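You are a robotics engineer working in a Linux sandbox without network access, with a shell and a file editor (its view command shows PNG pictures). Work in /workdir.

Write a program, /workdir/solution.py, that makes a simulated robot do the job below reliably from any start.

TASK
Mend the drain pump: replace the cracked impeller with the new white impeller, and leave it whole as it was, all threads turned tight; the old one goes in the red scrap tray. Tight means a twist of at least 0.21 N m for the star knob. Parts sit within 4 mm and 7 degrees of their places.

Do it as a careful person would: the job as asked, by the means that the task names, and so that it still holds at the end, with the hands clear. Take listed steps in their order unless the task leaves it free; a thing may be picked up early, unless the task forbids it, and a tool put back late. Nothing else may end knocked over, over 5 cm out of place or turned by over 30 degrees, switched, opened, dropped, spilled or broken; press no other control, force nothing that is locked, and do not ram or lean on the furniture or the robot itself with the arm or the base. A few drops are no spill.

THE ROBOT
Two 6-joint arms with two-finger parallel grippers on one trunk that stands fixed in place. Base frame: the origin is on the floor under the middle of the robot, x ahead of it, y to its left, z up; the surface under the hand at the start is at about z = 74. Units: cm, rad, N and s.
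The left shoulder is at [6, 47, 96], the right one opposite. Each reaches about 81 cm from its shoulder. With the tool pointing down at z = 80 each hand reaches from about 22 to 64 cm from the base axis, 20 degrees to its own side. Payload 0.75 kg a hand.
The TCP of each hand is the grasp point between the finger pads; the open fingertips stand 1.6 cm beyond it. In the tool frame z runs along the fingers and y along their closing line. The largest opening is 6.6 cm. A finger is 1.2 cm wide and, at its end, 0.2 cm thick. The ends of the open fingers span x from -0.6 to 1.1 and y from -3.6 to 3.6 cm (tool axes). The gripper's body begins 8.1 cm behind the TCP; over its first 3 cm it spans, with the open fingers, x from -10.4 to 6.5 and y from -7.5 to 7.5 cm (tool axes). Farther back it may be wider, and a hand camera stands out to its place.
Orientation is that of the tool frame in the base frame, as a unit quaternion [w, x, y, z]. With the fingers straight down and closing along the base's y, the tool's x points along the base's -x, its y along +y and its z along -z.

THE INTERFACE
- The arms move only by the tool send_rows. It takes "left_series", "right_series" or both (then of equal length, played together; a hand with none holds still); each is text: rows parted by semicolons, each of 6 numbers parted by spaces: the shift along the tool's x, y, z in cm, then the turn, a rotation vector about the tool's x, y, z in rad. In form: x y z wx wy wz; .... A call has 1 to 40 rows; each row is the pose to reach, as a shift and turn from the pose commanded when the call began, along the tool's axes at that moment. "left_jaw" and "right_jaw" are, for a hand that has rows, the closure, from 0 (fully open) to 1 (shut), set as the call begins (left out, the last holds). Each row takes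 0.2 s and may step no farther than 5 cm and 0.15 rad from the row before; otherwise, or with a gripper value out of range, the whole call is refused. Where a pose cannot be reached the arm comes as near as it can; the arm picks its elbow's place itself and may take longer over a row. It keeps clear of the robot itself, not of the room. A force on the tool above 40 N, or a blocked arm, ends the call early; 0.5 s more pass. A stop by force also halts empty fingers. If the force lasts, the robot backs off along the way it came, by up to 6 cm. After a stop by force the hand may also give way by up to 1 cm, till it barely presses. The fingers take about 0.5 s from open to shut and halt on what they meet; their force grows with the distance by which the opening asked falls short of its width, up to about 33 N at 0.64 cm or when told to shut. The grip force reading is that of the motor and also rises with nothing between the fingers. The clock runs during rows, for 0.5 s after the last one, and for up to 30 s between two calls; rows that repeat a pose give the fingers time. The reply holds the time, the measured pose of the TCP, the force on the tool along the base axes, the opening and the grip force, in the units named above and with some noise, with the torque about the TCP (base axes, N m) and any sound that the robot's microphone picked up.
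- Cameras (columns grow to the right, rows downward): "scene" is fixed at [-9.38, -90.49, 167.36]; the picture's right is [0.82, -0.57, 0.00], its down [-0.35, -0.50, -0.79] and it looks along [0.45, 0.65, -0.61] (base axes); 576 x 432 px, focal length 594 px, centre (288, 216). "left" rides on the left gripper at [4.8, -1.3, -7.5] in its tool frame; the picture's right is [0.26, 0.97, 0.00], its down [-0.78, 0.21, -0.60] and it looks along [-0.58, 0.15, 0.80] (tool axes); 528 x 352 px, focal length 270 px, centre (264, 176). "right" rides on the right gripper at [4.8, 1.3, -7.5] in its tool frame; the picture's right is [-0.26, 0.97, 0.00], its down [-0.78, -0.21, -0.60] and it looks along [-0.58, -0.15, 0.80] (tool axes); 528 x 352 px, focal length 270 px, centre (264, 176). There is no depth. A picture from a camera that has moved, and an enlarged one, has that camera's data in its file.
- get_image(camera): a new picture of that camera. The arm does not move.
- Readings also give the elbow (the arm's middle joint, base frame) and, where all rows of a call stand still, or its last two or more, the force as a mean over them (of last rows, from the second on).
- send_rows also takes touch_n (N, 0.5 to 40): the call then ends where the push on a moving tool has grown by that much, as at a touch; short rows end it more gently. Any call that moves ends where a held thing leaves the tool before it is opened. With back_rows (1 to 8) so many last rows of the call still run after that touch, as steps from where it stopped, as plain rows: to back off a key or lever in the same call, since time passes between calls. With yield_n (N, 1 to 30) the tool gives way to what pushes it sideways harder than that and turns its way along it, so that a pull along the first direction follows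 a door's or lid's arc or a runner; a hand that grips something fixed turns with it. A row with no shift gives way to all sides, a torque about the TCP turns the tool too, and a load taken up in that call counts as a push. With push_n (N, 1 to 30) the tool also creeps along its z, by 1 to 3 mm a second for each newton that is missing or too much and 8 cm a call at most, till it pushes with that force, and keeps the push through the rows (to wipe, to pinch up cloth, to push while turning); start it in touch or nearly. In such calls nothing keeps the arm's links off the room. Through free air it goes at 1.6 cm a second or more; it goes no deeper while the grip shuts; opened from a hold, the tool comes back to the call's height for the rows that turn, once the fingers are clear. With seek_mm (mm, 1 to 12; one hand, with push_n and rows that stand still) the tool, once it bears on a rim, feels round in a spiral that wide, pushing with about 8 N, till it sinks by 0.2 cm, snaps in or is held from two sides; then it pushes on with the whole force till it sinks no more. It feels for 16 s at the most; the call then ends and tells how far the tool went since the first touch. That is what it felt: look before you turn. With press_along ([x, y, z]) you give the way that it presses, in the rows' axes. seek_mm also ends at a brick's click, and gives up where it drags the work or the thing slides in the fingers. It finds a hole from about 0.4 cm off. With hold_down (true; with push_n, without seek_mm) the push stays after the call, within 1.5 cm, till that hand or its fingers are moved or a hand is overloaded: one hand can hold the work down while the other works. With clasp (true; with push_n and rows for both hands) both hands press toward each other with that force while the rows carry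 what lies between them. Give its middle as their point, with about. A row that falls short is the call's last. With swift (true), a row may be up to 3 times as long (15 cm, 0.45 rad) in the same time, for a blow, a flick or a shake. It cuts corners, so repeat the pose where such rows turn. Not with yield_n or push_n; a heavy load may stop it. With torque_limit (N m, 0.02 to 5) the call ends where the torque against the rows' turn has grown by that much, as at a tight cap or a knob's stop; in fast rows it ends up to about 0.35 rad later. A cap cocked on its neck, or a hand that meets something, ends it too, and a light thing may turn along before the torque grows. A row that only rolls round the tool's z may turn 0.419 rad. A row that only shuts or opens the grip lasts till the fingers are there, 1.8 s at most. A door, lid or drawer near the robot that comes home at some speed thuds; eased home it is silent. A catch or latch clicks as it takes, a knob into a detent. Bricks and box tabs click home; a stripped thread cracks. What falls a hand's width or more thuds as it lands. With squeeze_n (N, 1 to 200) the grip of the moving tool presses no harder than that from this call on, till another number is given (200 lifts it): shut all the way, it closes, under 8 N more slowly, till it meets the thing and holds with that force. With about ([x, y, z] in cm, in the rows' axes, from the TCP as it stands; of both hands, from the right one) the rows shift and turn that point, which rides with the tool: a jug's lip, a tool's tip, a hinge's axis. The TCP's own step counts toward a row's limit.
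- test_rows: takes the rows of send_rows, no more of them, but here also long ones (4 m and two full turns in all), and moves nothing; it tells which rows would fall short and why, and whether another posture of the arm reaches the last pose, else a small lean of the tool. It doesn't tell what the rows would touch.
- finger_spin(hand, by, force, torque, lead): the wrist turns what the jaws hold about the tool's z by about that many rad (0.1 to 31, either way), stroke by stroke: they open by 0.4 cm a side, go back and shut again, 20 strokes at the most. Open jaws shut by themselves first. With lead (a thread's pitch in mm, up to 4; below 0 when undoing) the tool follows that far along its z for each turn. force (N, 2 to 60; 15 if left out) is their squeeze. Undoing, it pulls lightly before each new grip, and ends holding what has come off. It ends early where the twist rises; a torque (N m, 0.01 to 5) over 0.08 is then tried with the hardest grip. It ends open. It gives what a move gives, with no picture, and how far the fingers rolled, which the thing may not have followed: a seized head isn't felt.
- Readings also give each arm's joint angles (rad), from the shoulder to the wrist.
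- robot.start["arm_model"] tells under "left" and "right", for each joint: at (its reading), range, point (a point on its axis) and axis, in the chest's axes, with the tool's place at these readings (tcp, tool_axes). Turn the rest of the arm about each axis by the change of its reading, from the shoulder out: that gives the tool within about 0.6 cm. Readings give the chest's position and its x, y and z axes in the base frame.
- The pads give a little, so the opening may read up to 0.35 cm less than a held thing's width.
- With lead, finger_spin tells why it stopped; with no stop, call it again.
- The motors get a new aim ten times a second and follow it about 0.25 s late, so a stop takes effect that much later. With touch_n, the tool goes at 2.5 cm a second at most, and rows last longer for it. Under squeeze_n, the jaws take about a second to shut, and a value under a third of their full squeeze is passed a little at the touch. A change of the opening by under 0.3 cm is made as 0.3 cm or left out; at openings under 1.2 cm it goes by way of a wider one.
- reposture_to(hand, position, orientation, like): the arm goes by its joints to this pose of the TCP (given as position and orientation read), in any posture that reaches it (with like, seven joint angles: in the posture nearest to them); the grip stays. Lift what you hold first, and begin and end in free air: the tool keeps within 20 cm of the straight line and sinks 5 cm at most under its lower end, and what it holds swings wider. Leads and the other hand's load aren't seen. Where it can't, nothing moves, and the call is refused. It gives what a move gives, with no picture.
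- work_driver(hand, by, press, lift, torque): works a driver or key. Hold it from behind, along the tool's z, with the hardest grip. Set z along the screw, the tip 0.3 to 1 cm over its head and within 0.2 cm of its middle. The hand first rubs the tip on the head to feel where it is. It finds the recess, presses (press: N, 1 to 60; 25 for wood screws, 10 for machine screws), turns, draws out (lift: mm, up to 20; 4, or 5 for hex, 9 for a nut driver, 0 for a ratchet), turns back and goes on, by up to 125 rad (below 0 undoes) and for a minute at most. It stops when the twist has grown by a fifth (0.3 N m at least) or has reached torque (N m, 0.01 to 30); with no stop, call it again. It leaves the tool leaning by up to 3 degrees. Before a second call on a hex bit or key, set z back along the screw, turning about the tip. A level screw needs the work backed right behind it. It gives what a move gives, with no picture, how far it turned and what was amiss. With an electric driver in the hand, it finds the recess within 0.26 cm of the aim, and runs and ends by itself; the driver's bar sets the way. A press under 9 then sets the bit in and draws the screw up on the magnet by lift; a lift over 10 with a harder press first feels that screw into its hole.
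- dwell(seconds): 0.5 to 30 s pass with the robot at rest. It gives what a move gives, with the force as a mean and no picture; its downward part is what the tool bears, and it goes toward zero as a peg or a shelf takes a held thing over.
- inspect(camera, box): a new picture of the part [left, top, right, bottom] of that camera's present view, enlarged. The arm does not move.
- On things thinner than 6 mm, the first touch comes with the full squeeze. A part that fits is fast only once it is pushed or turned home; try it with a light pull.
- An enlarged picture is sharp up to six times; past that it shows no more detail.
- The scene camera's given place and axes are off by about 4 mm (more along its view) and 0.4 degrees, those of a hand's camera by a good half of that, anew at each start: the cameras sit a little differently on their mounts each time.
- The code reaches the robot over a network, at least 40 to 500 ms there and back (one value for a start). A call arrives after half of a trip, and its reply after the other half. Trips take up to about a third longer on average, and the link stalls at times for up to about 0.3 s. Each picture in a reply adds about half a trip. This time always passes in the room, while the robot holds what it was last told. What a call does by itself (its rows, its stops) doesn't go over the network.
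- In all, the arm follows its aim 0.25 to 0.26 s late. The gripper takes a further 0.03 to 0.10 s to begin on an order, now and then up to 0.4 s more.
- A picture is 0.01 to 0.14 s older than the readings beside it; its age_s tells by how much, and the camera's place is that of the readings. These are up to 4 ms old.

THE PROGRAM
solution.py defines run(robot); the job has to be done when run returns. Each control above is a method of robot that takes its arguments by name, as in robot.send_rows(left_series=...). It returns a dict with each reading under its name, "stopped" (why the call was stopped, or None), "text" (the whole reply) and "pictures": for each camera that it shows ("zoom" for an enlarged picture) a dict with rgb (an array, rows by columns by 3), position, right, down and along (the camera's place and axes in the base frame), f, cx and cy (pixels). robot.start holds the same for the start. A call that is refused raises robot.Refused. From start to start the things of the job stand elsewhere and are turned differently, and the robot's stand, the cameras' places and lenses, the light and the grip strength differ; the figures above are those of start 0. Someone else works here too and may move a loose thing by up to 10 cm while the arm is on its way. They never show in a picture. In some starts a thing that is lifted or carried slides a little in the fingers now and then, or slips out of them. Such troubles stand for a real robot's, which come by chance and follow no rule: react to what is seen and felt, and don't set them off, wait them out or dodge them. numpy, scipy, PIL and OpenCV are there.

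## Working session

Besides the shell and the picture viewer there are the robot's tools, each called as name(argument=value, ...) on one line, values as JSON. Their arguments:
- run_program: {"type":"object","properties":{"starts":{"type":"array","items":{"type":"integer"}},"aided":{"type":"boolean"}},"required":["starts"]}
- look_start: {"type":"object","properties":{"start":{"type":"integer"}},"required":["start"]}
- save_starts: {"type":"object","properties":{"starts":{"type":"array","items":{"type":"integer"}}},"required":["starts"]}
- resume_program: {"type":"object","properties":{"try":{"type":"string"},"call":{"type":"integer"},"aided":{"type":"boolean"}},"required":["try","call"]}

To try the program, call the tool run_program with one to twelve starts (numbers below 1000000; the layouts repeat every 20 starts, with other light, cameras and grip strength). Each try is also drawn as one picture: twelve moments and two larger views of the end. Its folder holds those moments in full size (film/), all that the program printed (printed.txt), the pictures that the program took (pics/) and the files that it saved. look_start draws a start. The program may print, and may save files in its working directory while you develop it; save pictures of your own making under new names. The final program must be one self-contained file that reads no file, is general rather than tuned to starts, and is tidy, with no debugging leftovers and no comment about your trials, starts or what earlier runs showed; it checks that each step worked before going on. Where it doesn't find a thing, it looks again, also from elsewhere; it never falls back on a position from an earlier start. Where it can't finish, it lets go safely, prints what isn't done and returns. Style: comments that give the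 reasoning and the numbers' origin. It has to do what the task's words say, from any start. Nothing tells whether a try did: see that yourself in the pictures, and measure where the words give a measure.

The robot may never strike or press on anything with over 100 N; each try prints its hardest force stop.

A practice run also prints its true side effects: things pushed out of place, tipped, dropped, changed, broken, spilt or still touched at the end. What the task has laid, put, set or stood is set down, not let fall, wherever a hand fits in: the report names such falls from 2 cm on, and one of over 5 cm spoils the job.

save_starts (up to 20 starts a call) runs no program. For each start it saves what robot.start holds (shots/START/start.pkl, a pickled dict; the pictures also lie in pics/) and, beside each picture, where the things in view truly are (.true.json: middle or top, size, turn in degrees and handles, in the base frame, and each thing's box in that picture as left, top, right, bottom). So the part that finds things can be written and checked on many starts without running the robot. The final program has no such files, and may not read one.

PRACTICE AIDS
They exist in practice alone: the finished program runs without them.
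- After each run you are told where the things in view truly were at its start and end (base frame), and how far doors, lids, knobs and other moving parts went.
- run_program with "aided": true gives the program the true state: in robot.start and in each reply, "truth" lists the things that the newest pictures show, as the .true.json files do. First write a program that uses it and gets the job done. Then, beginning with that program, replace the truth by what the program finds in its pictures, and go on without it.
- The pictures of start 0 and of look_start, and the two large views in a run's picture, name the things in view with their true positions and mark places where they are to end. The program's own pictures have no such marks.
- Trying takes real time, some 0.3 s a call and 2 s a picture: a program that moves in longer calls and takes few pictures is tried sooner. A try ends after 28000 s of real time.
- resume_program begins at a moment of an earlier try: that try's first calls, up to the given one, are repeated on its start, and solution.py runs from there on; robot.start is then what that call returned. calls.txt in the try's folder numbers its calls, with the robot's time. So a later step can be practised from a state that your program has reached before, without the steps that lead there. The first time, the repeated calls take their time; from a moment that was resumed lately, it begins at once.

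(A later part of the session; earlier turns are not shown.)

```bash
cd /workdir && cat src/c_parts.py src/d_hand.py
```

```text
# ---------------------------------------------------------------------------
# The fingers and the parts. All sizes were measured in pictures.
# ---------------------------------------------------------------------------

def finger_edges(gap):
    """The outline of the two finger blades, in the tool frame."""
    marks = []
    for side in (-1, 1):
        y = gap / 2
        marks.append(line([1.585, side * (y + 1.753), -2.0], [0.842, side * (y + 0.243), 1.58]))
        marks.append(line([0.842, side * y, 1.58], [-0.115, side * y, 1.58],
                          [-1.755, side * (y + 0.449), -3.0]))
    return Shape([], marks)


def mask_fingers(view, tool_where, gap):
    """Blanks out each finger's blade and knuckle."""
    blade = [[0.84, 0, 1.58], [-0.115, 0, 1.58], [-2.5, 0.65, -5.0], [0.0, 5.0, -5.0],
             [2.2, 3.0, -5.0], [0.84, 0.24, 1.58]]
    knuckle = [[2.6, 0.5, -4.6], [2.95, 2.4, -4.85], [2.9, 2.8, -5.6], [0.0, 5.0, -5.5],
               [-2.5, 0.65, -5.5], [2.6, 0.5, -5.8]]
    mask = np.zeros(view.blocked.shape, np.uint8)
    for side in (-1, 1):
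        for piece in (blade, knuckle):
            corners = (np.array(piece) + [0, gap / 2, 0]) * [1, side, 1]
            spots = view.project(carry(tool_where, corners)) - 0.5
            cv2.fillConvexPoly(mask, cv2.convexHull(np.round(spots).astype(np.int32)), 1)
    margin = 2 * int(view.focal / 100 + 0.5) + 1
    view.blocked = cv2.dilate(mask, np.ones((margin, margin))).astype(np.float32)


# The pump's frame lies on the table under the shaft, x away from the outlet, y along the
# studs. Each loose part's frame lies in the middle of its underside.
STUD_Y, FLANGE_Z, EAR_Z = 5.7, 5.3, 5.95


def flange(z):
    """The flange's outline: a disc with two round-cornered arms for the studs."""
    half = np.vstack([arc(3.71, -1.285, 1.285, count=15), arc(0.7, 0, np.pi / 2, 0.33, 6.04),
                      arc(0.7, np.pi / 2, np.pi, -0.33, 6.04)])
    return loop(np.c_[np.vstack([half, -half]), np.full(2 * len(half), z)])


def star(z):
    """The knob's outline: six lobes, one of them on its x axis."""
    angles = np.radians([0, 7, 13, 21, 30, 39, 47, 53])
    radii = np.tile([1.58, 1.56, 1.40, 1.25, 1.21, 1.25, 1.40, 1.56], 6)
    angles = (angles + np.arange(6)[:, None] * np.pi / 3).ravel()
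    return loop(np.c_[radii * np.cos(angles), radii * np.sin(angles), np.full(48, z)])


def bar_edge(x):
    """One side of one of the guard's five bars."""
    y = np.sqrt(2.24 ** 2 - x ** 2)
    return line([x, -y, 2.9], [x, y, 2.9])


MOTOR = Shape([block(-5.78, 5.78, -7.48, 7.48, 0, 0.58, "h"),           # plate
               block(-2.17, 5.0, -3.23, 3.23, 0.6, 3.7, "ls"),          # core
               block(-4.55, -2.17, -2.1, 2.1, 0.9, 3.75, "h"),          # coil
               drum(3.71, 4.5, FLANGE_Z, show="s"), block(-0.9, 0.9, -6.5, 6.5, 4.5, FLANGE_Z, ""),
               drum(0.3, FLANGE_Z, 6.89, y=-STUD_Y, show="hs"),
               drum(0.3, FLANGE_Z, 6.89, y=STUD_Y, show="hs")],
              [flange(4.5), flange(FLANGE_Z), loop(ring(2.93, FLANGE_Z)), loop(ring(2.75, 5.8))])
HOUSING_SHAPE = Shape([drum(3.41, 0, 3.38), drum(3.41, 3.38, 3.9, top_radius=3.11, show="hs"),
                       drum(1.4, 3.9, 6.6), block(-0.98, 0.98, -6.7, 6.7, 0.05, 0.62),
                       placed(drum(1.0, 3.0, 6.22), pose([0, 0, 1.98], turn([0, -np.pi / 2, 0])))],
                      [loop(ring(1.06, 6.6)), loop(ring(0.38, 0.62, y=-STUD_Y)),
                       loop(ring(0.38, 0.62, y=STUD_Y))])
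KNOB_SHAPE = Shape([drum(0.88, 0, 1.8), drum(0.88, 1.8, 3.87, show="s"), drum(1.3, 3.89, 5.06, show="")],
                   [star(3.87), star(5.08)])
GUARD_SHAPE = Shape([drum(2.555, 0, 2.9)], [loop(ring(2.24, 2.9))]
                    + [bar_edge(0.8 * bar + side) for bar in range(-2, 3) for side in (-0.2, 0.2)])
IMPELLER_SHAPE = Shape([drum(1.905, 0, 0.3), drum(0.675, 0.3, 1.9)]
                       + [placed(block(0.675, 1.89, -0.145, 0.145, 0.3, 1.69),
                                 standing([0, 0, 0], vane * np.pi / 2)) for vane in range(4)])


class Part:
    """`period`: the turn after which it looks the same. `seat`: its place on the pump.
    `entry`: how far over the seat it meets the stud, shaft or ring that guides it.
    `grip`: the TCP's height over its underside. `width`: across the grip.
    `opening`: of the jaws on the way to it. `room`: what it and the fingers need on the table.
    `rests`: how else than upright it may lie."""

    def __init__(self, name, shape, period, seat, entry, grip, width, opening, squeeze, room, rests=()):
        self.name, self.shape, self.period, self.seat = name, shape, period, pose(seat)
        self.entry, self.grip, self.width = entry, grip, width
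        self.opening, self.squeeze, self.room = opening, squeeze, room
        self.postures = turned([np.eye(4)], period) + turned(rests, 2 * np.pi)


def turned(poses, period):
    return [standing([0, 0, 0], yaw) @ each for each in poses
            for yaw in np.arange(0, period - 0.01, np.pi / 12)]


KNOB_LYING = [pose([-2.5, 0, 0.88], turn([0, 1.45, 0]))]
IMPELLER_LEANING = [pose([0, 0, 0.4], turn([0, 0.45, 0]) @ turn([0, 0, spin])) for spin in (0, 0.5, 1)]

PUMP = Part("pump", MOTOR, 2 * np.pi, (0, 0, 0), 0, 11.2, 2.8, 4.6, 200, (6.3, 8))
KNOBS = [Part(name, KNOB_SHAPE, np.pi / 3, (0, y, EAR_Z), 1.05, 5.15, 3.16, 4.2, 15, (4, 4), KNOB_LYING)
         for name, y in (("first knob", -STUD_Y), ("second knob", STUD_Y))]
HOUSING = Part("housing", HOUSING_SHAPE, 2 * np.pi, (0, 0, FLANGE_Z), 1.7, 5.9, 2.8, 4.6, 25, (7, 7.5))
GUARD = Part("lint guard", GUARD_SHAPE, np.pi, (0, 0, FLANGE_Z), 0.5, 2.6, 5.1, 6.6, 12, (4.5, 5.5))
OLD, NEW = (Part(name, IMPELLER_SHAPE, np.pi / 2, (0, 0, 5.6), 1.4, 2.05, 3.8, 5.0, 200, (4, 4),
                 IMPELLER_LEANING) for name in ("cracked impeller", "white impeller"))


# ---------------------------------------------------------------------------
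# A hand: where it truly is, and how to get it to a pose in spite of friction.
# ---------------------------------------------------------------------------

DOWN = np.diag([-1.0, 1.0, -1.0])       # fingers down, closing along the base's y
JOINTS = [0, 1, 3, 4, 5, 6]             # the third of the seven readings is always 0
OPEN = 6.6
# What is learnt from pictures, with its spread before the first: six joint offsets, a shift
# of the base, the camera's seat, and the part of the joint offsets that passes with a move
# (the readings come in steps of 0.0015 rad).
OFFSETS, SHIFT, SEAT, PASSING = slice(0, 6), slice(6, 9), slice(9, 15), slice(15, 21)
PASSING_SPREAD = 0.0009
FIRST_SPREAD = np.r_[0.03, 0.02, 0.02, 0.05, 0.05, 0.06, [0.6] * 3,
                     0.06, 0.04, 0.08, [0.004] * 3, [PASSING_SPREAD] * 6]
# A joint rests short of its command by its sag, plus or minus its friction (rad), and each
# new command misses by some jitter. These are first guesses; every move refines them.
SAG = np.array([0.0, -0.017, -0.008, 0.0, 0.0, 0.0])
FRICTION = np.array([0.004, 0.011, 0.006, 0.001, 0.001, 0.004])
JITTER = np.array([0.0015, 0.002, 0.002, 0.002, 0.003, 0.003])
STIFFNESS = np.array([110, 235, 205, 53, 85, 25]) * 100.0   # N cm per rad, from the force readings
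SEEN = 0.5      # a true fit finds 0.6 to 0.9 of an outline, a chance fit under 0.4


class Setback(Exception):
    """A step went wrong in a way that a fresh look and a new attempt may mend."""


class Hand:
    def __init__(self, robot, side):
        self.robot, self.side = robot, side
        model, chest = robot.start["arm_model"][side], robot.start["chest position"]
        self.zero = np.array(model["at"])[JOINTS]
        self.pivots = np.array(model["point"])[JOINTS] + chest
        self.axes = unit(np.array(model["axis"])[JOINTS])
        self.rest = pose(np.add(model["tcp"], chest),
                         Rotation.from_matrix(np.array(model["tool_axes"]).T).as_matrix())
        self.shoulder = self.pivots[1]
        self.errors, self.doubt = np.zeros(21), np.diag(FIRST_SPREAD ** 2)
        self.things = {}
        self.lag = np.c_[SAG, FRICTION]
        self.lag_doubt = np.array([np.diag([0.005, friction / 3]) ** 2 for friction in FRICTION])
        self.joints, self.pushing = self.zero, False
        self.part = self.hold = None    # what it holds, and that thing's pose in the camera's frame
        self.read(robot.start)
        self.aim = self.forward(self.joints)
        # The camera sits a little off its given place; the fingers in its picture tell by how much.
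        view, fingers = View(robot.start["pictures"][side]), finger_edges(self.gap)
        given = inverse(view.given) @ self.aim
        fits = [view.fit(fingers, shifted(given, shift), [0.2, 0.2, 0.3] + [0.003] * 3,
                         widths=(8, 5, 3, 2, 1, 1), prior=given) for shift in square([-0.2, 0, 0.2])]
        self.seat = max(fits, key=Fit.merit).where

    # -- kinematics

    def chain(self, joints):
        """The tool's pose for these joint angles, and its Jacobian in the base's axes."""
        moved, axes, pivots = np.eye(4), [], []
        for axis, pivot, angle in zip(self.axes, self.pivots, joints - self.zero):
            axes.append(moved[:3, :3] @ axis)
            pivots.append(carry(moved, pivot))
            rotation = turn(axis * angle)
            moved = moved @ pose(pivot - rotation @ pivot, rotation)
        tool = moved @ self.rest
        return tool, np.c_[np.cross(axes, tool[:3, 3] - pivots), axes].T

    def forward(self, joints):
        return self.chain(joints)[0]

    def tool(self, errors=None):
        """Where the tool truly is, as far as the pictures have told."""
        errors = self.errors if errors is None else errors
        return shifted(self.forward(self.joints + errors[OFFSETS] + errors[PASSING]), errors[SHIFT])

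    def tool_in_camera(self, errors=None):
        return self.seat @ nudge((self.errors if errors is None else errors)[SEAT])

    def camera(self, errors=None):
        return self.tool(errors) @ inverse(self.tool_in_camera(errors))

    def backward(self, goal):
        """The joint angles for a pose, elbow up."""
        joints = self.joints
        for _ in range(60):
            tool, jacobian = self.chain(joints)
            miss = np.r_[goal[:3, 3] - tool[:3, 3], turn_vector(goal[:3, :3] @ tool[:3, :3].T)]
            step = np.linalg.solve(jacobian, miss)
            joints = joints + step * min(1, 0.3 / (np.abs(step).max() + 1e-9))
            joints[2] = max(joints[2], 0.3)     # the elbow is straight at 0.2
            joints[4] = max(joints[4], 0.1)     # and the wrist at 0
            if np.abs(step).max() < 1e-5:
                break
        return joints

    def joints_for(self, goal):
        """The readings at which the tool truly has this pose."""
        joints = self.backward(shifted(goal, -self.errors[SHIFT])) - self.errors[OFFSETS] - self.errors[PASSING]
        joints[5] = np.clip(wrap(joints[5]), -3.0, 3.0)
        return joints

    def bearing(self, place):
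        return np.arctan2(*(place - self.shoulder)[1::-1])

    def lean_needed(self, place):
        """The least lean at which the tool reaches this place. The wrist is 20 cm behind the
        TCP; of the 60.6 cm to the wrist 58 are used, as the joints jitter near full stretch."""
        offset = place - self.shoulder - self.errors[SHIFT]
        leans = np.arange(0, 1.2, 0.005)
        stretch = np.hypot(norm(offset[:2]) - 20 * np.sin(leans), offset[2] + 20 * np.cos(leans))
        return leans[np.argmax(stretch <= max(58, stretch.min()))]

    def pointing(self, place, yaw=None, lean=0.0):
        """A tool pose with the fingers down, leaning away from the shoulder by `lean` or as
        much more as it takes. Without a yaw they close across the line to the shoulder."""
        place = np.asarray(place, float)
        bearing = self.bearing(place)
        lean = max(lean, self.lean_needed(place))
        tip = turn(lean * np.array([np.sin(bearing), -np.cos(bearing), 0]))
        return pose(place, tip @ turn([0, 0, bearing if yaw is None else yaw]) @ DOWN)

    def facing(self, place, distance, twist=0.0, lean=0.0):
        """A tool pose that shows this place from that distance, above the fingers in the picture."""
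        spot = carry(inverse(self.seat), [0, -0.3 * distance, distance])
        goal = self.pointing(place + distance * UP)
        for _ in range(4):
            goal = self.pointing(place - goal[:3, :3] @ spot, self.bearing(place) + twist, lean)
        return goal

    # -- readings and pictures

    def read(self, reply):
        joints = np.array(reply[self.side + "_joint angles"])[JOINTS]
        moved = np.abs(joints - self.joints)
        keep, fresh = np.ones(len(self.errors)), np.zeros(len(self.errors))
        keep[PASSING] = np.exp(-np.minimum(moved / 0.02, 2))
        fresh[PASSING] = (1 - keep[PASSING] ** 2) * PASSING_SPREAD ** 2
        fresh[OFFSETS] = 0.002 ** 2 * moved[:5].sum()       # the links bend with the posture
        self.errors = self.errors * keep
        self.doubt = self.doubt * np.outer(keep, keep) + np.diag(fresh)
        self.joints, self.reply = joints, reply
        self.gap = reply[self.side + "_finger_gap"]
        self.force = np.array(reply[self.side + "_force"])

    def look(self):
        view = View(self.robot.get_image(camera=self.side)["pictures"][self.side])
        mask_fingers(view, self.tool_in_camera(), self.gap)
        return view

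    def note(self, name, where, spread):
        """Puts a thing into the filter, or puts it there anew, with six standard deviations."""
        if name in self.things:
            slot = self.things[name][1]
        else:
            slot = slice(len(self.errors), len(self.errors) + 6)
            self.errors, self.doubt = np.pad(self.errors, (0, 6)), np.pad(self.doubt, (0, 6))
        self.things[name] = where, slot
        self.errors[slot] = self.doubt[slot] = self.doubt[:, slot] = 0
        self.loosen(name, spread)

    def loosen(self, name, spread):
        """The thing may have moved by this much."""
        slot = self.things[name][1]
        self.doubt[slot, slot] += np.diag(np.square(spread))

    def where(self, name, errors=None):
        start, slot = self.things[name]
        return start @ nudge((self.errors if errors is None else errors)[slot])

    def expect(self, name):
        """Where a thing should appear, how that hangs on the filter's errors, and how far off
        it may be. The shapes are right to about 0.2 mm and 0.1 degrees, so it is never less."""
        def seen(errors):
            return inverse(self.camera(errors)) @ self.where(name, errors)
        where, slopes = seen(self.errors), np.zeros((6, len(self.errors)))
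        for index in np.r_[:21, self.things[name][1]]:
            errors = self.errors.copy()
            errors[index] += 1e-5
            slopes[:, index] = as_six(inverse(where) @ seen(errors)) / 1e-5
        return where, slopes, slopes @ self.doubt @ slopes.T + variance([0.02] * 3 + [0.002] * 3)

    def observe(self, view, name, shape, others=(), drift=0.6):
        """Finds a noted thing near where it should appear, and makes one Kalman step on it.
        It may have been shoved by about `drift` cm. Tells whether it was there."""
        where, _, spread = self.expect(name)
        loose = spread + variance([drift, drift, 0, 0, 0, drift / 8])
        thing, swing = self.where(name), min(int(25 * np.sqrt(loose[5, 5]) - 1), 5)
        postures = [pose(axes=turn([0, 0, 0.1 * step]) @ thing[:3, :3]) for step in range(-swing, swing + 1)]
        radius = min(2 * np.sqrt(loose[0, 0] + loose[1, 1]), 4)
        starts = view.search(shape, self.camera(), thing[:3, 3], radius, postures, others, 2)
        fit = max((view.fit(shape, start, loose, others, prior=where) for start in starts + [where]),
                  key=Fit.merit)
        if fit.share < SEEN or fit.count < 40:
            return False
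        off = as_six(inverse(where) @ fit.where)
        if off @ fit.weight(spread) @ off > 30:     # too far off for the arm to be the cause
            self.loosen(name, np.abs(off) * [1, 1, 0, 0, 0, 1])
        where, slopes, spread = self.expect(name)
        fit = view.fit(shape, fit.where, spread, others, (1.5, 1, 1), where)
        gain = self.doubt @ slopes.T
        self.errors = self.errors + gain @ np.linalg.solve(spread, as_six(inverse(where) @ fit.where))
        self.doubt = self.doubt - gain @ fit.weight(spread) @ gain.T
        return True

    def load(self):
        """What it holds, as something that hides things in a picture."""
        return [] if self.part is None else [(self.part.shape, self.hold)]

    def bringing(self, where):
        """The tool pose at which the held thing has this pose."""
        return where @ inverse(self.hold) @ self.tool_in_camera()

    # -- moving

    def send(self, aims, jaw=None, **options):
        """Plays a list of commanded poses. Tells whether the torque limit ended them."""
        rows = np.round([as_six(inverse(self.aim) @ aim) for aim in aims], 5)
        options[self.side + "_series"] = ";".join(" ".join(f"{x:.5f}" for x in row) for row in rows)
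        if jaw is not None:
            options[self.side + "_jaw"] = float(np.clip(1 - jaw / OPEN, 0, 1))
        self.read(self.robot.send_rows(**options))
        self.aim = self.aim @ nudge(rows[-1])
        stopped = self.reply["stopped"]
        if stopped:
            self.resync()
        if self.part is not None and self.gap < self.part.width - 1:
            raise Setback(f"the {self.part.name} slipped out of the fingers")
        if stopped and not ("torque_limit" in options and "torque" in stopped):
            raise Setback(stopped)
        return bool(stopped)

    def resync(self):
        """Makes the commanded pose known again: only reposture_to takes an absolute one."""
        self.aim, self.pushing = self.forward(self.joints + self.lag_at(self.joints)[0]), False
        x, y, z, w = Rotation.from_matrix(self.aim[:3, :3]).as_quat().tolist()
        self.read(self.robot.reposture_to(hand=self.side, position=self.aim[:3, 3].tolist(),
                                          orientation=[w, x, y, z]))

    def move(self, goal, jaw=None, speed=4.0, push=None):
        """One straight move, `speed` cm a row at most. Each joint's command leads it by its
        friction from the first row on, and drops back at the end so that it doesn't creep.
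        With `push` (N, base axes) the move ends in touch, bearing on the work with that force."""
        start, end = self.joints, self.joints_for(goal)
        side = np.clip((end - start) / 0.003, -1, 1)
        sag, friction = self.lag_at(end)
        begin = self.backward(self.aim) if self.pushing else start + sag + side * friction
        finish = end + sag + side * friction
        if push is not None:
            finish += push @ self.chain(end)[1][:3] / STIFFNESS
        free, self.pushing = push is None and not self.pushing, np.any(push)
        first, last = self.forward(begin), self.forward(finish)
        turning = max(norm(self.chain(begin + share * (finish - begin))[1][3:] @ (finish - begin))
                      for share in (0, 0.5, 1))
        count = int(1.5 * max(norm(last[:3, 3] - first[:3, 3]) / speed, turning / 0.13)) + 1
        aims = [first]
        for share in np.arange(1, count + 1) / count:
            share = share ** 2 * (3 - 2 * share)
            aims.append(pose(first[:3, 3] + share * (last[:3, 3] - first[:3, 3]),
                             self.forward(begin + share * (finish - begin))[:3, :3]))
        aims += [last] * 3 + [self.forward(finish - side * friction)]
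        for index in range(0, len(aims), 40):
            self.send(aims[index:index + 40], jaw)
        swing = np.abs(end - start)[1:3].sum()
        self.lag_doubt[:, 0, 0] += (0.008 * swing * FRICTION / FRICTION.max()) ** 2 + 0.0005 ** 2
        if free:
            self.learn_lag(side, end - self.joints)

    def lag_at(self, joints):
        """Sag and friction; the shoulder's grow with the reach, and are noted as at 44 cm."""
        reach = norm((carry(self.forward(joints), [0, 0, -12]) - self.shoulder)[:2])
        return self.lag.T * [1, reach / 44, 1, 1, 1, 1]

    def learn_lag(self, side, miss):
        """One Kalman step per joint on its sag and its friction."""
        for joint in range(6):
            slope, doubt = np.array([1, side[joint]]), self.lag_doubt[joint]
            # A joint that had no way to go tells little: it may rest anywhere in its friction.
            noise = JITTER[joint] ** 2 + ((1 - abs(side[joint])) * FRICTION[joint]) ** 2
            gain = doubt @ slope / (slope @ doubt @ slope + noise)
            self.lag[joint] += gain * np.clip(miss[joint], -0.02, 0.02)
            self.lag_doubt[joint] = doubt - np.outer(gain, slope @ doubt) + np.diag([0, FRICTION[joint] / 15]) ** 2

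    def settle(self, goal, within=0.1, tries=4, **options):
        """Moves until the tool is within so many cm (and a tenth as many rad) of the goal."""
        for _ in range(tries):
            self.move(goal, **options)
            miss = as_six(inverse(self.tool()) @ goal)
            if norm(miss[:3]) < within and norm(miss[3:]) < within / 10:
                return

    def roll(self, angle, jaw=None, wait=0, step=0.4, **options):
        """Gives the jaws `wait` rows, then rolls the tool about its own axis."""
        count = int(np.ceil(abs(angle) / step))
        rolled = [self.aim @ standing([0, 0, 0], angle * (row + 1) / count) for row in range(count)]
        return self.send([self.aim] * wait + rolled, jaw, **options)

    def shut(self, part, squeeze=None):
        """Grips a part. The pads give, so the opening reads up to 0.35 cm under its width."""
        self.send([self.aim] * 6, 0, squeeze_n=squeeze or part.squeeze)
        if not -0.45 < self.gap - part.width < 0.2:
            raise Setback(f"the fingers stand {self.gap} cm apart at the {part.name}")

    def open(self, opening):
        self.part = None
        self.send([self.aim] * 4, opening)
```

```bash
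cd /workdir && cat src/e_job.py
```

```text
# ---------------------------------------------------------------------------
# The job.
# ---------------------------------------------------------------------------

TABLE_Z = 74.0
# Where a hand looks when a thing isn't where it was last seen: the table within reach.
SWEEP = [np.array([x, y]) for x in (30, 50) for y in (-50, -32, -14, 4, 22)]
# Near full stretch the arms jitter by several mm, so the pump is mended nearer the robot, about
# 44 cm from the right shoulder and still in the left hand's reach, and then put back.
BENCH = np.array([36.0, -15.0])
# Where the parts are best laid down, from the pump: each knob on its own side, and nothing
# tall in the lanes to the pump's left and right, which the hands use for the impeller.
LAYBY = {KNOBS[0]: (-10, -13), KNOBS[1]: (-10, 13), HOUSING: (-6, -28), GUARD: (0, -16),
         NEW: (0, -16), OLD: (0, 16)}
THREAD = 0.65           # a knob is free after 6.5 turns of 1 mm
STROKE = 4 * np.pi / 3  # four lobes, so that the next grip meets lobes again; the wrist has 6.1 rad


def is_red(rgb):
    """Red to pink; wood and the browned impeller have more green than blue."""
    red, green, blue = np.moveaxis(rgb.astype(float), -1, 0)
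    return (red - green > 0.15 * red + 8) & (green - blue < 0.6 * (red - green))


def has_its_colour(part, view, where):
    """The two impellers differ in colour only: the new one's hub is white, the old one's brown."""
    colours = view.colours(carry(where, ring(0.3, 1.95, count=8)))
    if part not in (OLD, NEW) or not len(colours):
        return True
    red, _, blue = np.median(colours, 0)
    return (blue > 0.7 * red) == (part is NEW)


def leaning(tip, heading, lean):
    """The tool pose with the fingertips' middle at `tip`, pointing along `heading` and down."""
    return pose(tip, turn([0, 0, heading]) @ turn([0, -lean, 0]) @ DOWN) @ pose([-0.36, 0, -1.58])


def backed(tool, distance):
    return tool @ pose([0, 0, -distance])


class Job:
    def __init__(self, robot):
        self.right, self.left = Hand(robot, "right"), Hand(robot, "left")
        self.mounted = {part: part.seat for part in (OLD, GUARD, HOUSING, *KNOBS)}
        self.home = self.tray = None

    # -- what is where

    def shape_of(self, part):
        """The pump's shape takes in what shows of the parts on it. A knob's lobes are left
        out, since it turns."""
        shape = part.shape
        if part is PUMP:
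            for other, where in self.mounted.items():
                if other in KNOBS:
                    shape += Shape(other.shape.solids).at(where)
                elif other is HOUSING or HOUSING not in self.mounted:
                    shape += other.shape.at(where)
        return shape

    def where(self, hand, part):
        if part in self.mounted:
            return hand.where(PUMP.name) @ self.mounted[part]
        return hand.where(part.name)

    def on_table(self, hand, place):
        return np.r_[place[:2], hand.where(PUMP.name)[2, 3] if hand.things else TABLE_Z]

    def see(self, hand, part, drift=0.6):
        """One picture: of what the hand holds, of the part, and of the pump if it sits on that."""
        view = hand.look()
        if hand.part is not None:
            self.see_hold(hand, view)
        base = PUMP if part in self.mounted else part
        if not hand.observe(view, base.name, self.shape_of(base), hand.load(), drift):
            raise Setback(f"the {base.name} isn't where it was")
        if part in self.mounted and not self.see_mounted(hand, view, part):
            raise Setback(f"the {part.name} doesn't show on the pump")
        return view

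    def see_mounted(self, hand, view, part):
        """Measures how a part sits on the pump. It is on its stud, shaft or ring, but it may
        be turned, and it may stand higher."""
        pump = inverse(hand.camera()) @ hand.where(PUMP.name)
        last = self.mounted.pop(part)
        others = [(self.shape_of(PUMP), pump)]
        yaws = (0,) if part is HOUSING else np.arange(0, part.period - 0.01, np.pi / 12)
        starts = [pump @ standing([*part.seat[:2, 3], last[2, 3] + up], yaw_of(last) + yaw)
                  for yaw in yaws for up in (0, 0.4, 0.8)]
        starts.sort(key=lambda start: -view.likeness(part.shape, start, others))
        fit = max((view.fit(part.shape, start, [0.06, 0.06, 0.4, 0.02, 0.02, 0.15], others)
                   for start in starts[:3]), key=Fit.merit)
        self.mounted[part] = inverse(pump) @ fit.where if fit.share >= SEEN else last
        return fit.share >= SEEN

    def see_hold(self, hand, view):
        """Measures how the held part lies in the fingers; it may have slid or swung in them."""
        part, tool = hand.part, hand.tool_in_camera()
        spread = [0.2, 0.2, 0.2, 0.05, 0.05, 0.08]
        fit = view.fit(part.shape, hand.hold, spread)
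        if fit.share < 0.75:
            starts = [tool @ nudge([x, 0, z, 0, swing, 0]) @ inverse(tool) @ hand.hold
                      for x in np.arange(-0.6, 0.7, 0.2) for z in np.arange(-0.4, 1.3, 0.2)
                      for swing in (-0.2, 0, 0.2)]
            starts.sort(key=lambda start: -view.likeness(part.shape, start))
            fit = max([fit] + [view.fit(part.shape, start, spread) for start in starts[:4]], key=Fit.merit)
        if fit.share < SEEN:
            raise Setback(f"the {part.name} doesn't show in the fingers")
        hand.hold = fit.where

    def vantages(self, hand, near):
        """Looks at `near`, then at the whole table from there outward, then all of it again
        from other sides. Yields each picture with the place that it is aimed at."""
        places = [near] + sorted(SWEEP, key=lambda place: norm(place - near[:2]))
        for twist in (0, 1.3):
            for place in places:
                place = self.on_table(hand, place)
                self.travel(hand, hand.facing(place, 32, twist), None if hand.part else OPEN)
                yield hand.look(), place

    def find(self, hand, part, near):
        """Finds a thing that lies on the table or the board, and makes sure from close by."""
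        shape = self.shape_of(part)
        for view, place in self.vantages(hand, near):
            where = self.spot(hand, view, part, place, 14)
            if where is None:
                continue
            self.travel(hand, hand.facing(where[:3, 3], 24 if part is PUMP else 17))
            view = hand.look()
            where = self.spot(hand, view, part, self.on_table(hand, where[:3, 3]), 4)
            if where is None:
                continue
            if part is PUMP:
                where = standing(self.on_table(hand, where[:3, 3]), yaw_of(where))
                hand.note(part.name, where, [2, 2, 0.05, 0.001, 0.001, 0.1])
            else:
                hand.note(part.name, where, [1, 1, 0.5, 0.1, 0.1, 0.2])
            if hand.observe(view, part.name, shape):
                return
        raise Setback(f"the {part.name} is nowhere to be seen")

    def spot(self, hand, view, part, place, radius):
        """The pose of the best match near this place, unless it is another known part."""
        shape, camera = self.shape_of(part), hand.camera()
        starts = view.search(shape, camera, place + 0.4 * UP, radius, part.postures, count=8)
        fits = [view.fit(shape, start, [1, 1, 0.5, 0.1, 0.1, 0.2], widths=(5, 4, 2.5, 1.5, 1, 1))
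                for start in starts]
        taken = [self.where(hand, other)[:2, 3] for other in KNOBS
                 if part in KNOBS and other is not part and (other in self.mounted or other.name in hand.things)]
        for fit in sorted(fits, key=Fit.merit, reverse=True):
            where = camera @ fit.where
            if (fit.share > SEEN + 0.08 and fit.count > 40 and has_its_colour(part, view, fit.where)
                    and all(norm(where[:2, 3] - other) > 1.5 for other in taken)):
                return where
        return None

    def find_tray(self, near):
        """The middle of a red patch of the tray's size, 13 by 11 cm."""
        hand = self.left
        for view, place in self.vantages(hand, near):
            steps = np.arange(-22, 22, 0.25)
            spots = view.project(carry(inverse(hand.camera()), square(steps) + place + 1.3 * UP))
            red = (is_red(lookup(view.rgb, spots)) & view.usable(spots)).reshape(len(steps), -1)
            for patch in cv2.findContours(red.astype(np.uint8), cv2.RETR_EXTERNAL, cv2.CHAIN_APPROX_NONE)[0]:
                middle, sides, _ = cv2.minAreaRect(steps[patch[:, 0]].astype(np.float32))
                if 10 < min(sides) and 12 < max(sides) < 17:
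                    self.tray = place + [*middle, 0]
                    return
        raise Setback("the red tray is nowhere to be seen")

    def bare_place(self, part, wish, allowed):
        """The place nearest to `wish` where the table shows no edge of anything."""
        hand = self.right
        wish = self.on_table(hand, wish)
        patch = square(np.arange(-1, 1.001, 0.025)) * [*part.room, 0]
        for twist in (0, 1.3, -1.3):
            self.travel(hand, hand.facing(wish, 38, twist), OPEN)
            view, world = hand.look(), inverse(hand.camera())
            for place in sorted(square(np.arange(-9, 10, 1.5)) + wish, key=lambda place: norm(place - wish)):
                spots = view.project(carry(world, patch + place))
                edges = norm(lookup(view.edge_field(1.0), spots)) > 0.45
                if allowed(place) and view.usable(spots).all() and edges.mean() < 0.002:
                    return place
        raise Setback(f"there is no room for the {part.name}")

    # -- taking and setting down

    def travel(self, hand, goal, jaw=None):
        """Up, across and down. The housing's inlet and the knobs on the pump stand 11.9 cm
        high and all else under 8.3; a part is carried no higher than it has to be."""
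        here = hand.tool()
        route = np.linspace(here[:2, 3], goal[:2, 3], 30)
        clear = 13.5 + 1.6
        if hand.part is not None:
            tall = [self.where(hand, part)[:2, 3] for part in (HOUSING, *KNOBS) if part in self.mounted]
            clear = hand.part.grip + (13.5 if any(norm(route - top).min() < 5.2 for top in tall) else 9)
        height = self.on_table(hand, route[0])[2] + clear
        if norm(route[-1] - route[0]) > 2:
            if here[2, 3] < height - 0.5:
                hand.move(shifted(here, (height - here[2, 3]) * UP), speed=1.5)
            if goal[2, 3] < height - 0.5:
                hand.move(shifted(goal, (height - goal[2, 3]) * UP), jaw)
        hand.move(goal, jaw, speed=3)

    def grip_pose(self, hand, part, up=0.0, twist=0.0):
        """Along the part's axis, the fingers on two lobes, two vanes' ends, or in line with the
        housing's ears; of these ways the one nearest to `twist` from the wrist's middle."""
        where = self.where(hand, part)
        place, yaw = carry(where, [0, 0, part.grip + up]), yaw_of(where)
        wish = hand.bearing(place) + twist
        across = np.pi / 6 if part in KNOBS else 0
        wish += wrap(yaw + across - wish, min(part.period, np.pi))
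        if tilt_of(where) < 0.15:
            return hand.pointing(place, wish)
        return pose(place, where[:3, :3] @ turn([0, 0, wish - yaw]) @ DOWN)

    def reach(self, hand, part, twist=0.0):
        """Brings the open fingers round a part, looking on the way."""
        self.travel(hand, self.grip_pose(hand, part, 7, twist), part.opening)
        for up in (2.8, 0):
            self.see(hand, part)
            hand.settle(self.grip_pose(hand, part, up, twist), speed=1.0, tries=3)
        if norm(hand.tool()[:3, 3] - self.grip_pose(hand, part, 0, twist)[:3, 3]) > 0.6:
            raise Setback(f"the fingers don't get round the {part.name}")

    def take(self, hand, part):
        """Shuts the fingers on a part, and from then on keeps track of it in them."""
        hand.shut(part)
        hand.part, hand.hold = part, inverse(hand.camera()) @ self.where(hand, part)
        self.see_hold(hand, hand.look())
        self.mounted.pop(part, None)

    def release(self, hand, up=4.5):
        """Opens, rises, and notes the part where it was let go."""
        part, where = hand.part, hand.camera() @ hand.hold
        hand.note(part.name, where, [0.3, 0.3, 0.2, 0.03, 0.03, 0.1])
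        hand.open(part.opening)
        hand.move(shifted(hand.tool(), up * UP), speed=1.0)

    def set_down(self, hand, place):
        part = hand.part
        goal = standing(place, yaw_of(hand.camera() @ hand.hold))
        self.travel(hand, hand.bringing(shifted(goal, 1.5 * UP)))
        self.see_hold(hand, hand.look())
        hand.move(hand.bringing(shifted(goal, -0.1 * UP)), speed=0.3, push=-2 * UP)
        if (hand.camera() @ hand.hold)[2, 3] > place[2] + 0.7:
            raise Setback(f"something is under the {part.name}")
        hand.move(hand.tool(), push=0 * UP)
        self.release(hand)
        self.see(hand, part)

    def layby(self, part):
        """A bare place for a part, so far from the pump that the gripper's body clears it."""
        pump = self.right.where(PUMP.name)[:2, 3]
        return self.bare_place(part, pump + LAYBY[part],
                               lambda place: place[0] > 24 and norm(place[:2] - pump) > 15.5)

    def lower_onto_pump(self, part, rest=0.0):
        """Lines the held part up over its seat, with the part and the pump in one picture,
        and lowers it to `rest` over the seat."""
        hand = self.right
        pump = hand.where(PUMP.name)
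        yaw = yaw_of(inverse(pump) @ hand.camera() @ hand.hold)
        yaw += hand.bearing(pump[:3, 3]) - hand.bearing(hand.tool()[:3, 3])
        seat = part.seat @ standing([0, 0, 0], yaw - wrap(yaw, part.period))

        def goal(up):
            return hand.bringing(hand.where(PUMP.name) @ shifted(seat, up * UP))

        def offset():
            return inverse(hand.where(PUMP.name) @ seat) @ hand.camera() @ hand.hold

        self.travel(hand, goal(4.5))
        self.see(hand, PUMP)
        hand.settle(goal(part.entry + 2), tries=2, speed=1.0)
        self.see(hand, PUMP)
        for _ in range(4):
            hand.settle(goal(part.entry + 0.4), within=0.07, speed=0.5)
            self.see(hand, PUMP)
            if norm(offset()[:2, 3]) < 0.08:
                break
        hand.move(goal(rest), speed=0.3, push=-3 * UP)
        self.see(hand, PUMP)
        return offset()

    # -- the steps

    def find_pump(self):
        for hand in (self.right, self.left):
            hand.resync()
        self.left.move(self.left.pointing([30, 32, 100]))
        self.find(self.right, PUMP, np.array([48, -10]))
        self.survey(self.right)
        self.home = self.right.where(PUMP.name)

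    def survey(self, hand):
        """Pictures of the pump from several sides tell the arm's own errors."""
        for distance, twist, lean in ((27, 0, 0.1), (24, 1, 0), (24, -1, 0), (22, 0.2, 0.45)):
            top = hand.where(PUMP.name)[:3, 3] + 5 * UP
            self.travel(hand, hand.facing(top, distance, twist, lean), OPEN)
            self.see(hand, PUMP)

    def slide_pump(self, goal):
        """The pump weighs about 9 N, more than a hand's payload, so it stays on the table: the
        hand bears 6 N of it by the inlet and slides it."""
        hand = self.right
        start = hand.where(PUMP.name)
        far = max(start, goal, key=lambda where: norm(where[:3, 3] - hand.shoulder))
        grip = inverse(far) @ hand.pointing(carry(far, PUMP.grip * UP), yaw_of(far) + np.pi / 2)
        self.travel(hand, backed(start @ grip, 6), PUMP.opening)
        for up in (2.8, 0):
            self.see(hand, PUMP)
            hand.settle(backed(hand.where(PUMP.name) @ grip, up), speed=1.0, tries=3)
        hand.shut(PUMP)
        hand.part, hand.hold = PUMP, inverse(hand.camera()) @ hand.where(PUMP.name)
        hand.move(hand.tool(), push=6 * UP)
        for _ in range(3):
            hand.move(hand.bringing(goal), speed=0.8, push=6 * UP)
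        hand.move(hand.tool(), push=0 * UP)
        where = hand.camera() @ hand.hold
        hand.note(PUMP.name, standing([*where[:2, 3], start[2, 3]], yaw_of(where)), [1, 1, 0.05, 0.001, 0.001, 0.1])
        hand.open(PUMP.opening)
        hand.move(backed(hand.tool(), 6), speed=1.0)
        self.see(hand, PUMP)

    def fetch_pump(self):
        place = self.bare_place(PUMP, BENCH, lambda place: norm(place[:2] - BENCH) < 5)
        self.slide_pump(standing(place, yaw_of(self.home)))
        self.survey(self.right)

    def regrip(self, knob, sense):
        """Opens, rolls back, and sets the fingers on two lobes for a stroke this way round."""
        hand = self.right
        if hand.gap < knob.opening - 0.3:
            hand.part = None
            hand.move(hand.tool(), push=0 * UP)
            back = wrap(yaw_of(hand.tool() @ pose(axes=DOWN)) - hand.bearing(hand.tool()[:3, 3]))
            hand.roll(back - sense * STROKE / 2, knob.opening, wait=3)
        hand.loosen(PUMP.name, [0.05, 0.05, 0, 0, 0, 0.01])
        self.see(hand, knob)
        hand.settle(self.grip_pose(hand, knob, 0, sense * STROKE / 2), within=0.12, speed=1.0)

    def unscrew(self, knob):
        hand = self.right
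        place = self.layby(knob)
        self.reach(hand, knob, -STROKE / 2)
        for stroke in range(11):
            if stroke:
                self.regrip(knob, -1)
            hand.shut(knob, 200 if stroke == 0 else 10)
            hand.roll(-STROKE)
        self.mounted[knob] = self.mounted[knob] @ standing([0, 0, 0], STROKE)
        self.take(hand, knob)
        hand.move(shifted(hand.tool(), 1.0 * UP), speed=0.4)
        self.see(hand, PUMP)
        self.set_down(hand, place)

    def lift_off(self, part):
        hand = self.right
        place = self.layby(part)
        self.reach(hand, part)
        self.take(hand, part)
        hand.move(shifted(hand.tool(), 3.7 * UP), speed=0.5)
        self.see(hand, PUMP)
        self.set_down(hand, place)

    def pull_impeller(self):
        """The impeller sits tighter than the motor is heavy, so the right hand's open fingers
        hold the flange down from one side while the left hand pulls from the other. Both lean,
        which keeps the grippers' bodies apart."""
        right, left = self.right, self.left
        pump = right.where(PUMP.name)
        self.travel(right, right.pointing(pump[:3, 3] + [-6, -20, 22]))
        left.note(PUMP.name, pump, [0.7, 0.7, 0.05, 0.001, 0.001, 0.03])
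        for heading, lean, roll, distance in ((-1.05, 0.45, 0, 14), (-0.5, 0.6, 0.9, 11),
                                              (-1.65, 0.5, -0.9, 11), (-np.pi / 2, np.pi / 4, 0, 10)):
            tool = leaning(left.where(PUMP.name)[:3, 3] + 4 * UP, heading, lean) @ standing([0, 0, 0], roll)
            left.move(backed(tool, distance), OPEN)
            self.see(left, PUMP)
        self.see(left, OLD)
        self.find_tray(np.array([50, 15]))

        def pinch(back):
            where = self.where(left, OLD)
            heading = wrap(yaw_of(where), OLD.period) - np.pi / 2
            tip = where[:3, 3] + turn([0, 0, heading]) @ [0.55, 0, 0.85]
            return backed(leaning(tip, heading, np.pi / 4), back)

        def straddle(up):
            where = right.where(PUMP.name)
            heading = wrap(yaw_of(where), np.pi) + np.pi / 2
            tip = where[:3, 3] + turn([0, 0, heading]) @ [-0.6, 0, FLANGE_Z + 0.45 + up]
            return leaning(tip, heading, 0.96)

        self.travel(left, pinch(12), OLD.opening)
        right.move(backed(straddle(5), 6), 6.2)
        for up in (3, 1.2):
            self.see(right, PUMP)
            right.settle(straddle(up), tries=3, speed=2)
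        right.move(straddle(0), speed=0.3, push=-5 * UP)
        right.move(straddle(0), speed=0.3, push=-22 * UP)
        for back in (6, 3, 0):
            left.settle(pinch(back), tries=3, speed=2)
            if back:
                self.see(left, OLD)
        self.take(left, OLD)
        tool = left.tool()
        for force in range(6, 37, 3):
            left.move(tool, speed=0.3, push=force * UP)
            if "pop" in left.reply["text"] or left.tool()[2, 3] > tool[2, 3] + 0.6:
                break
        left.move(shifted(tool, 4 * UP), speed=0.6)
        if left.tool()[2, 3] < tool[2, 3] + 2.5:
            raise Setback("the cracked impeller doesn't come off")
        left.move(shifted(tool, [0, 12, 4]))
        right.move(straddle(0), push=0 * UP)
        right.move(straddle(3), speed=1.0)
        right.move(backed(straddle(5), 6))
        self.see(right, PUMP)

    def scrap(self):
        hand = self.left
        grip = hand.tool()[:3, :3]
        tipped = turn(0.17 * grip[:, 1])
        def goal(up):
            where = hand.camera() @ hand.hold
            return hand.bringing(pose(self.tray + (0.4 + 0.33 + up) * UP, tipped @ turn([0, 0, yaw_of(where)])))
        self.travel(hand, goal(4))
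        self.see_hold(hand, hand.look())
        hand.move(goal(0), speed=0.5, push=-1 * UP)
        hand.move(hand.tool(), push=0 * UP)
        self.release(hand, 6)
        hand.move(hand.facing(self.tray, 22))
        hand.note(OLD.name, standing(self.tray + 0.4 * UP, yaw_of(hand.where(OLD.name))), [1, 1, 0.2, 0.01, 0.01, 0.2])
        self.see(hand, OLD)
        hand.move(hand.pointing([30, 32, 100]))

    def fetch(self, part):
        hand = self.right
        if part.name not in hand.things:
            self.find(hand, part, np.array([50, -38]))
        self.reach(hand, part)
        self.take(hand, part)

    def put_on(self, part):
        hand = self.right
        self.fetch(part)
        self.lower_onto_pump(part)
        if part is NEW:
            tool = hand.tool()
            for force in (10, 20, 30):
                hand.move(tool, speed=0.3, push=-force * UP)
        hand.move(hand.tool(), push=0 * UP)
        self.mounted[part] = inverse(hand.where(PUMP.name)) @ hand.camera() @ hand.hold
        self.release(hand)
        self.see(hand, part)

    def screw_on(self, knob):
        hand = self.right
        self.fetch(knob)
        offset = self.lower_onto_pump(knob, THREAD)
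        self.mounted[knob] = inverse(hand.where(PUMP.name)) @ hand.camera() @ hand.hold
        hand.roll(STROKE / 2)
        for stroke in range(12):
            self.regrip(knob, 1)
            hand.shut(knob, 8)
            hand.move(hand.tool(), push=-3 * UP)
            if hand.roll(STROKE, step=0.3, torque_limit=0.15):
                break

    def steps(self):
        return [("finding the pump", self.find_pump),
                ("bringing the pump within easy reach", self.fetch_pump),
                *((f"unscrewing the {knob.name}", partial(self.unscrew, knob)) for knob in KNOBS),
                *((f"lifting off the {part.name}", partial(self.lift_off, part)) for part in (HOUSING, GUARD)),
                ("pulling the cracked impeller", self.pull_impeller),
                ("scrapping it", self.scrap),
                *((f"fitting the {part.name}", partial(self.put_on, part)) for part in (NEW, GUARD, HOUSING)),
                *((f"screwing on the {knob.name}", partial(self.screw_on, knob)) for knob in KNOBS),
                ("putting the pump back", lambda: self.slide_pump(self.home))]
```

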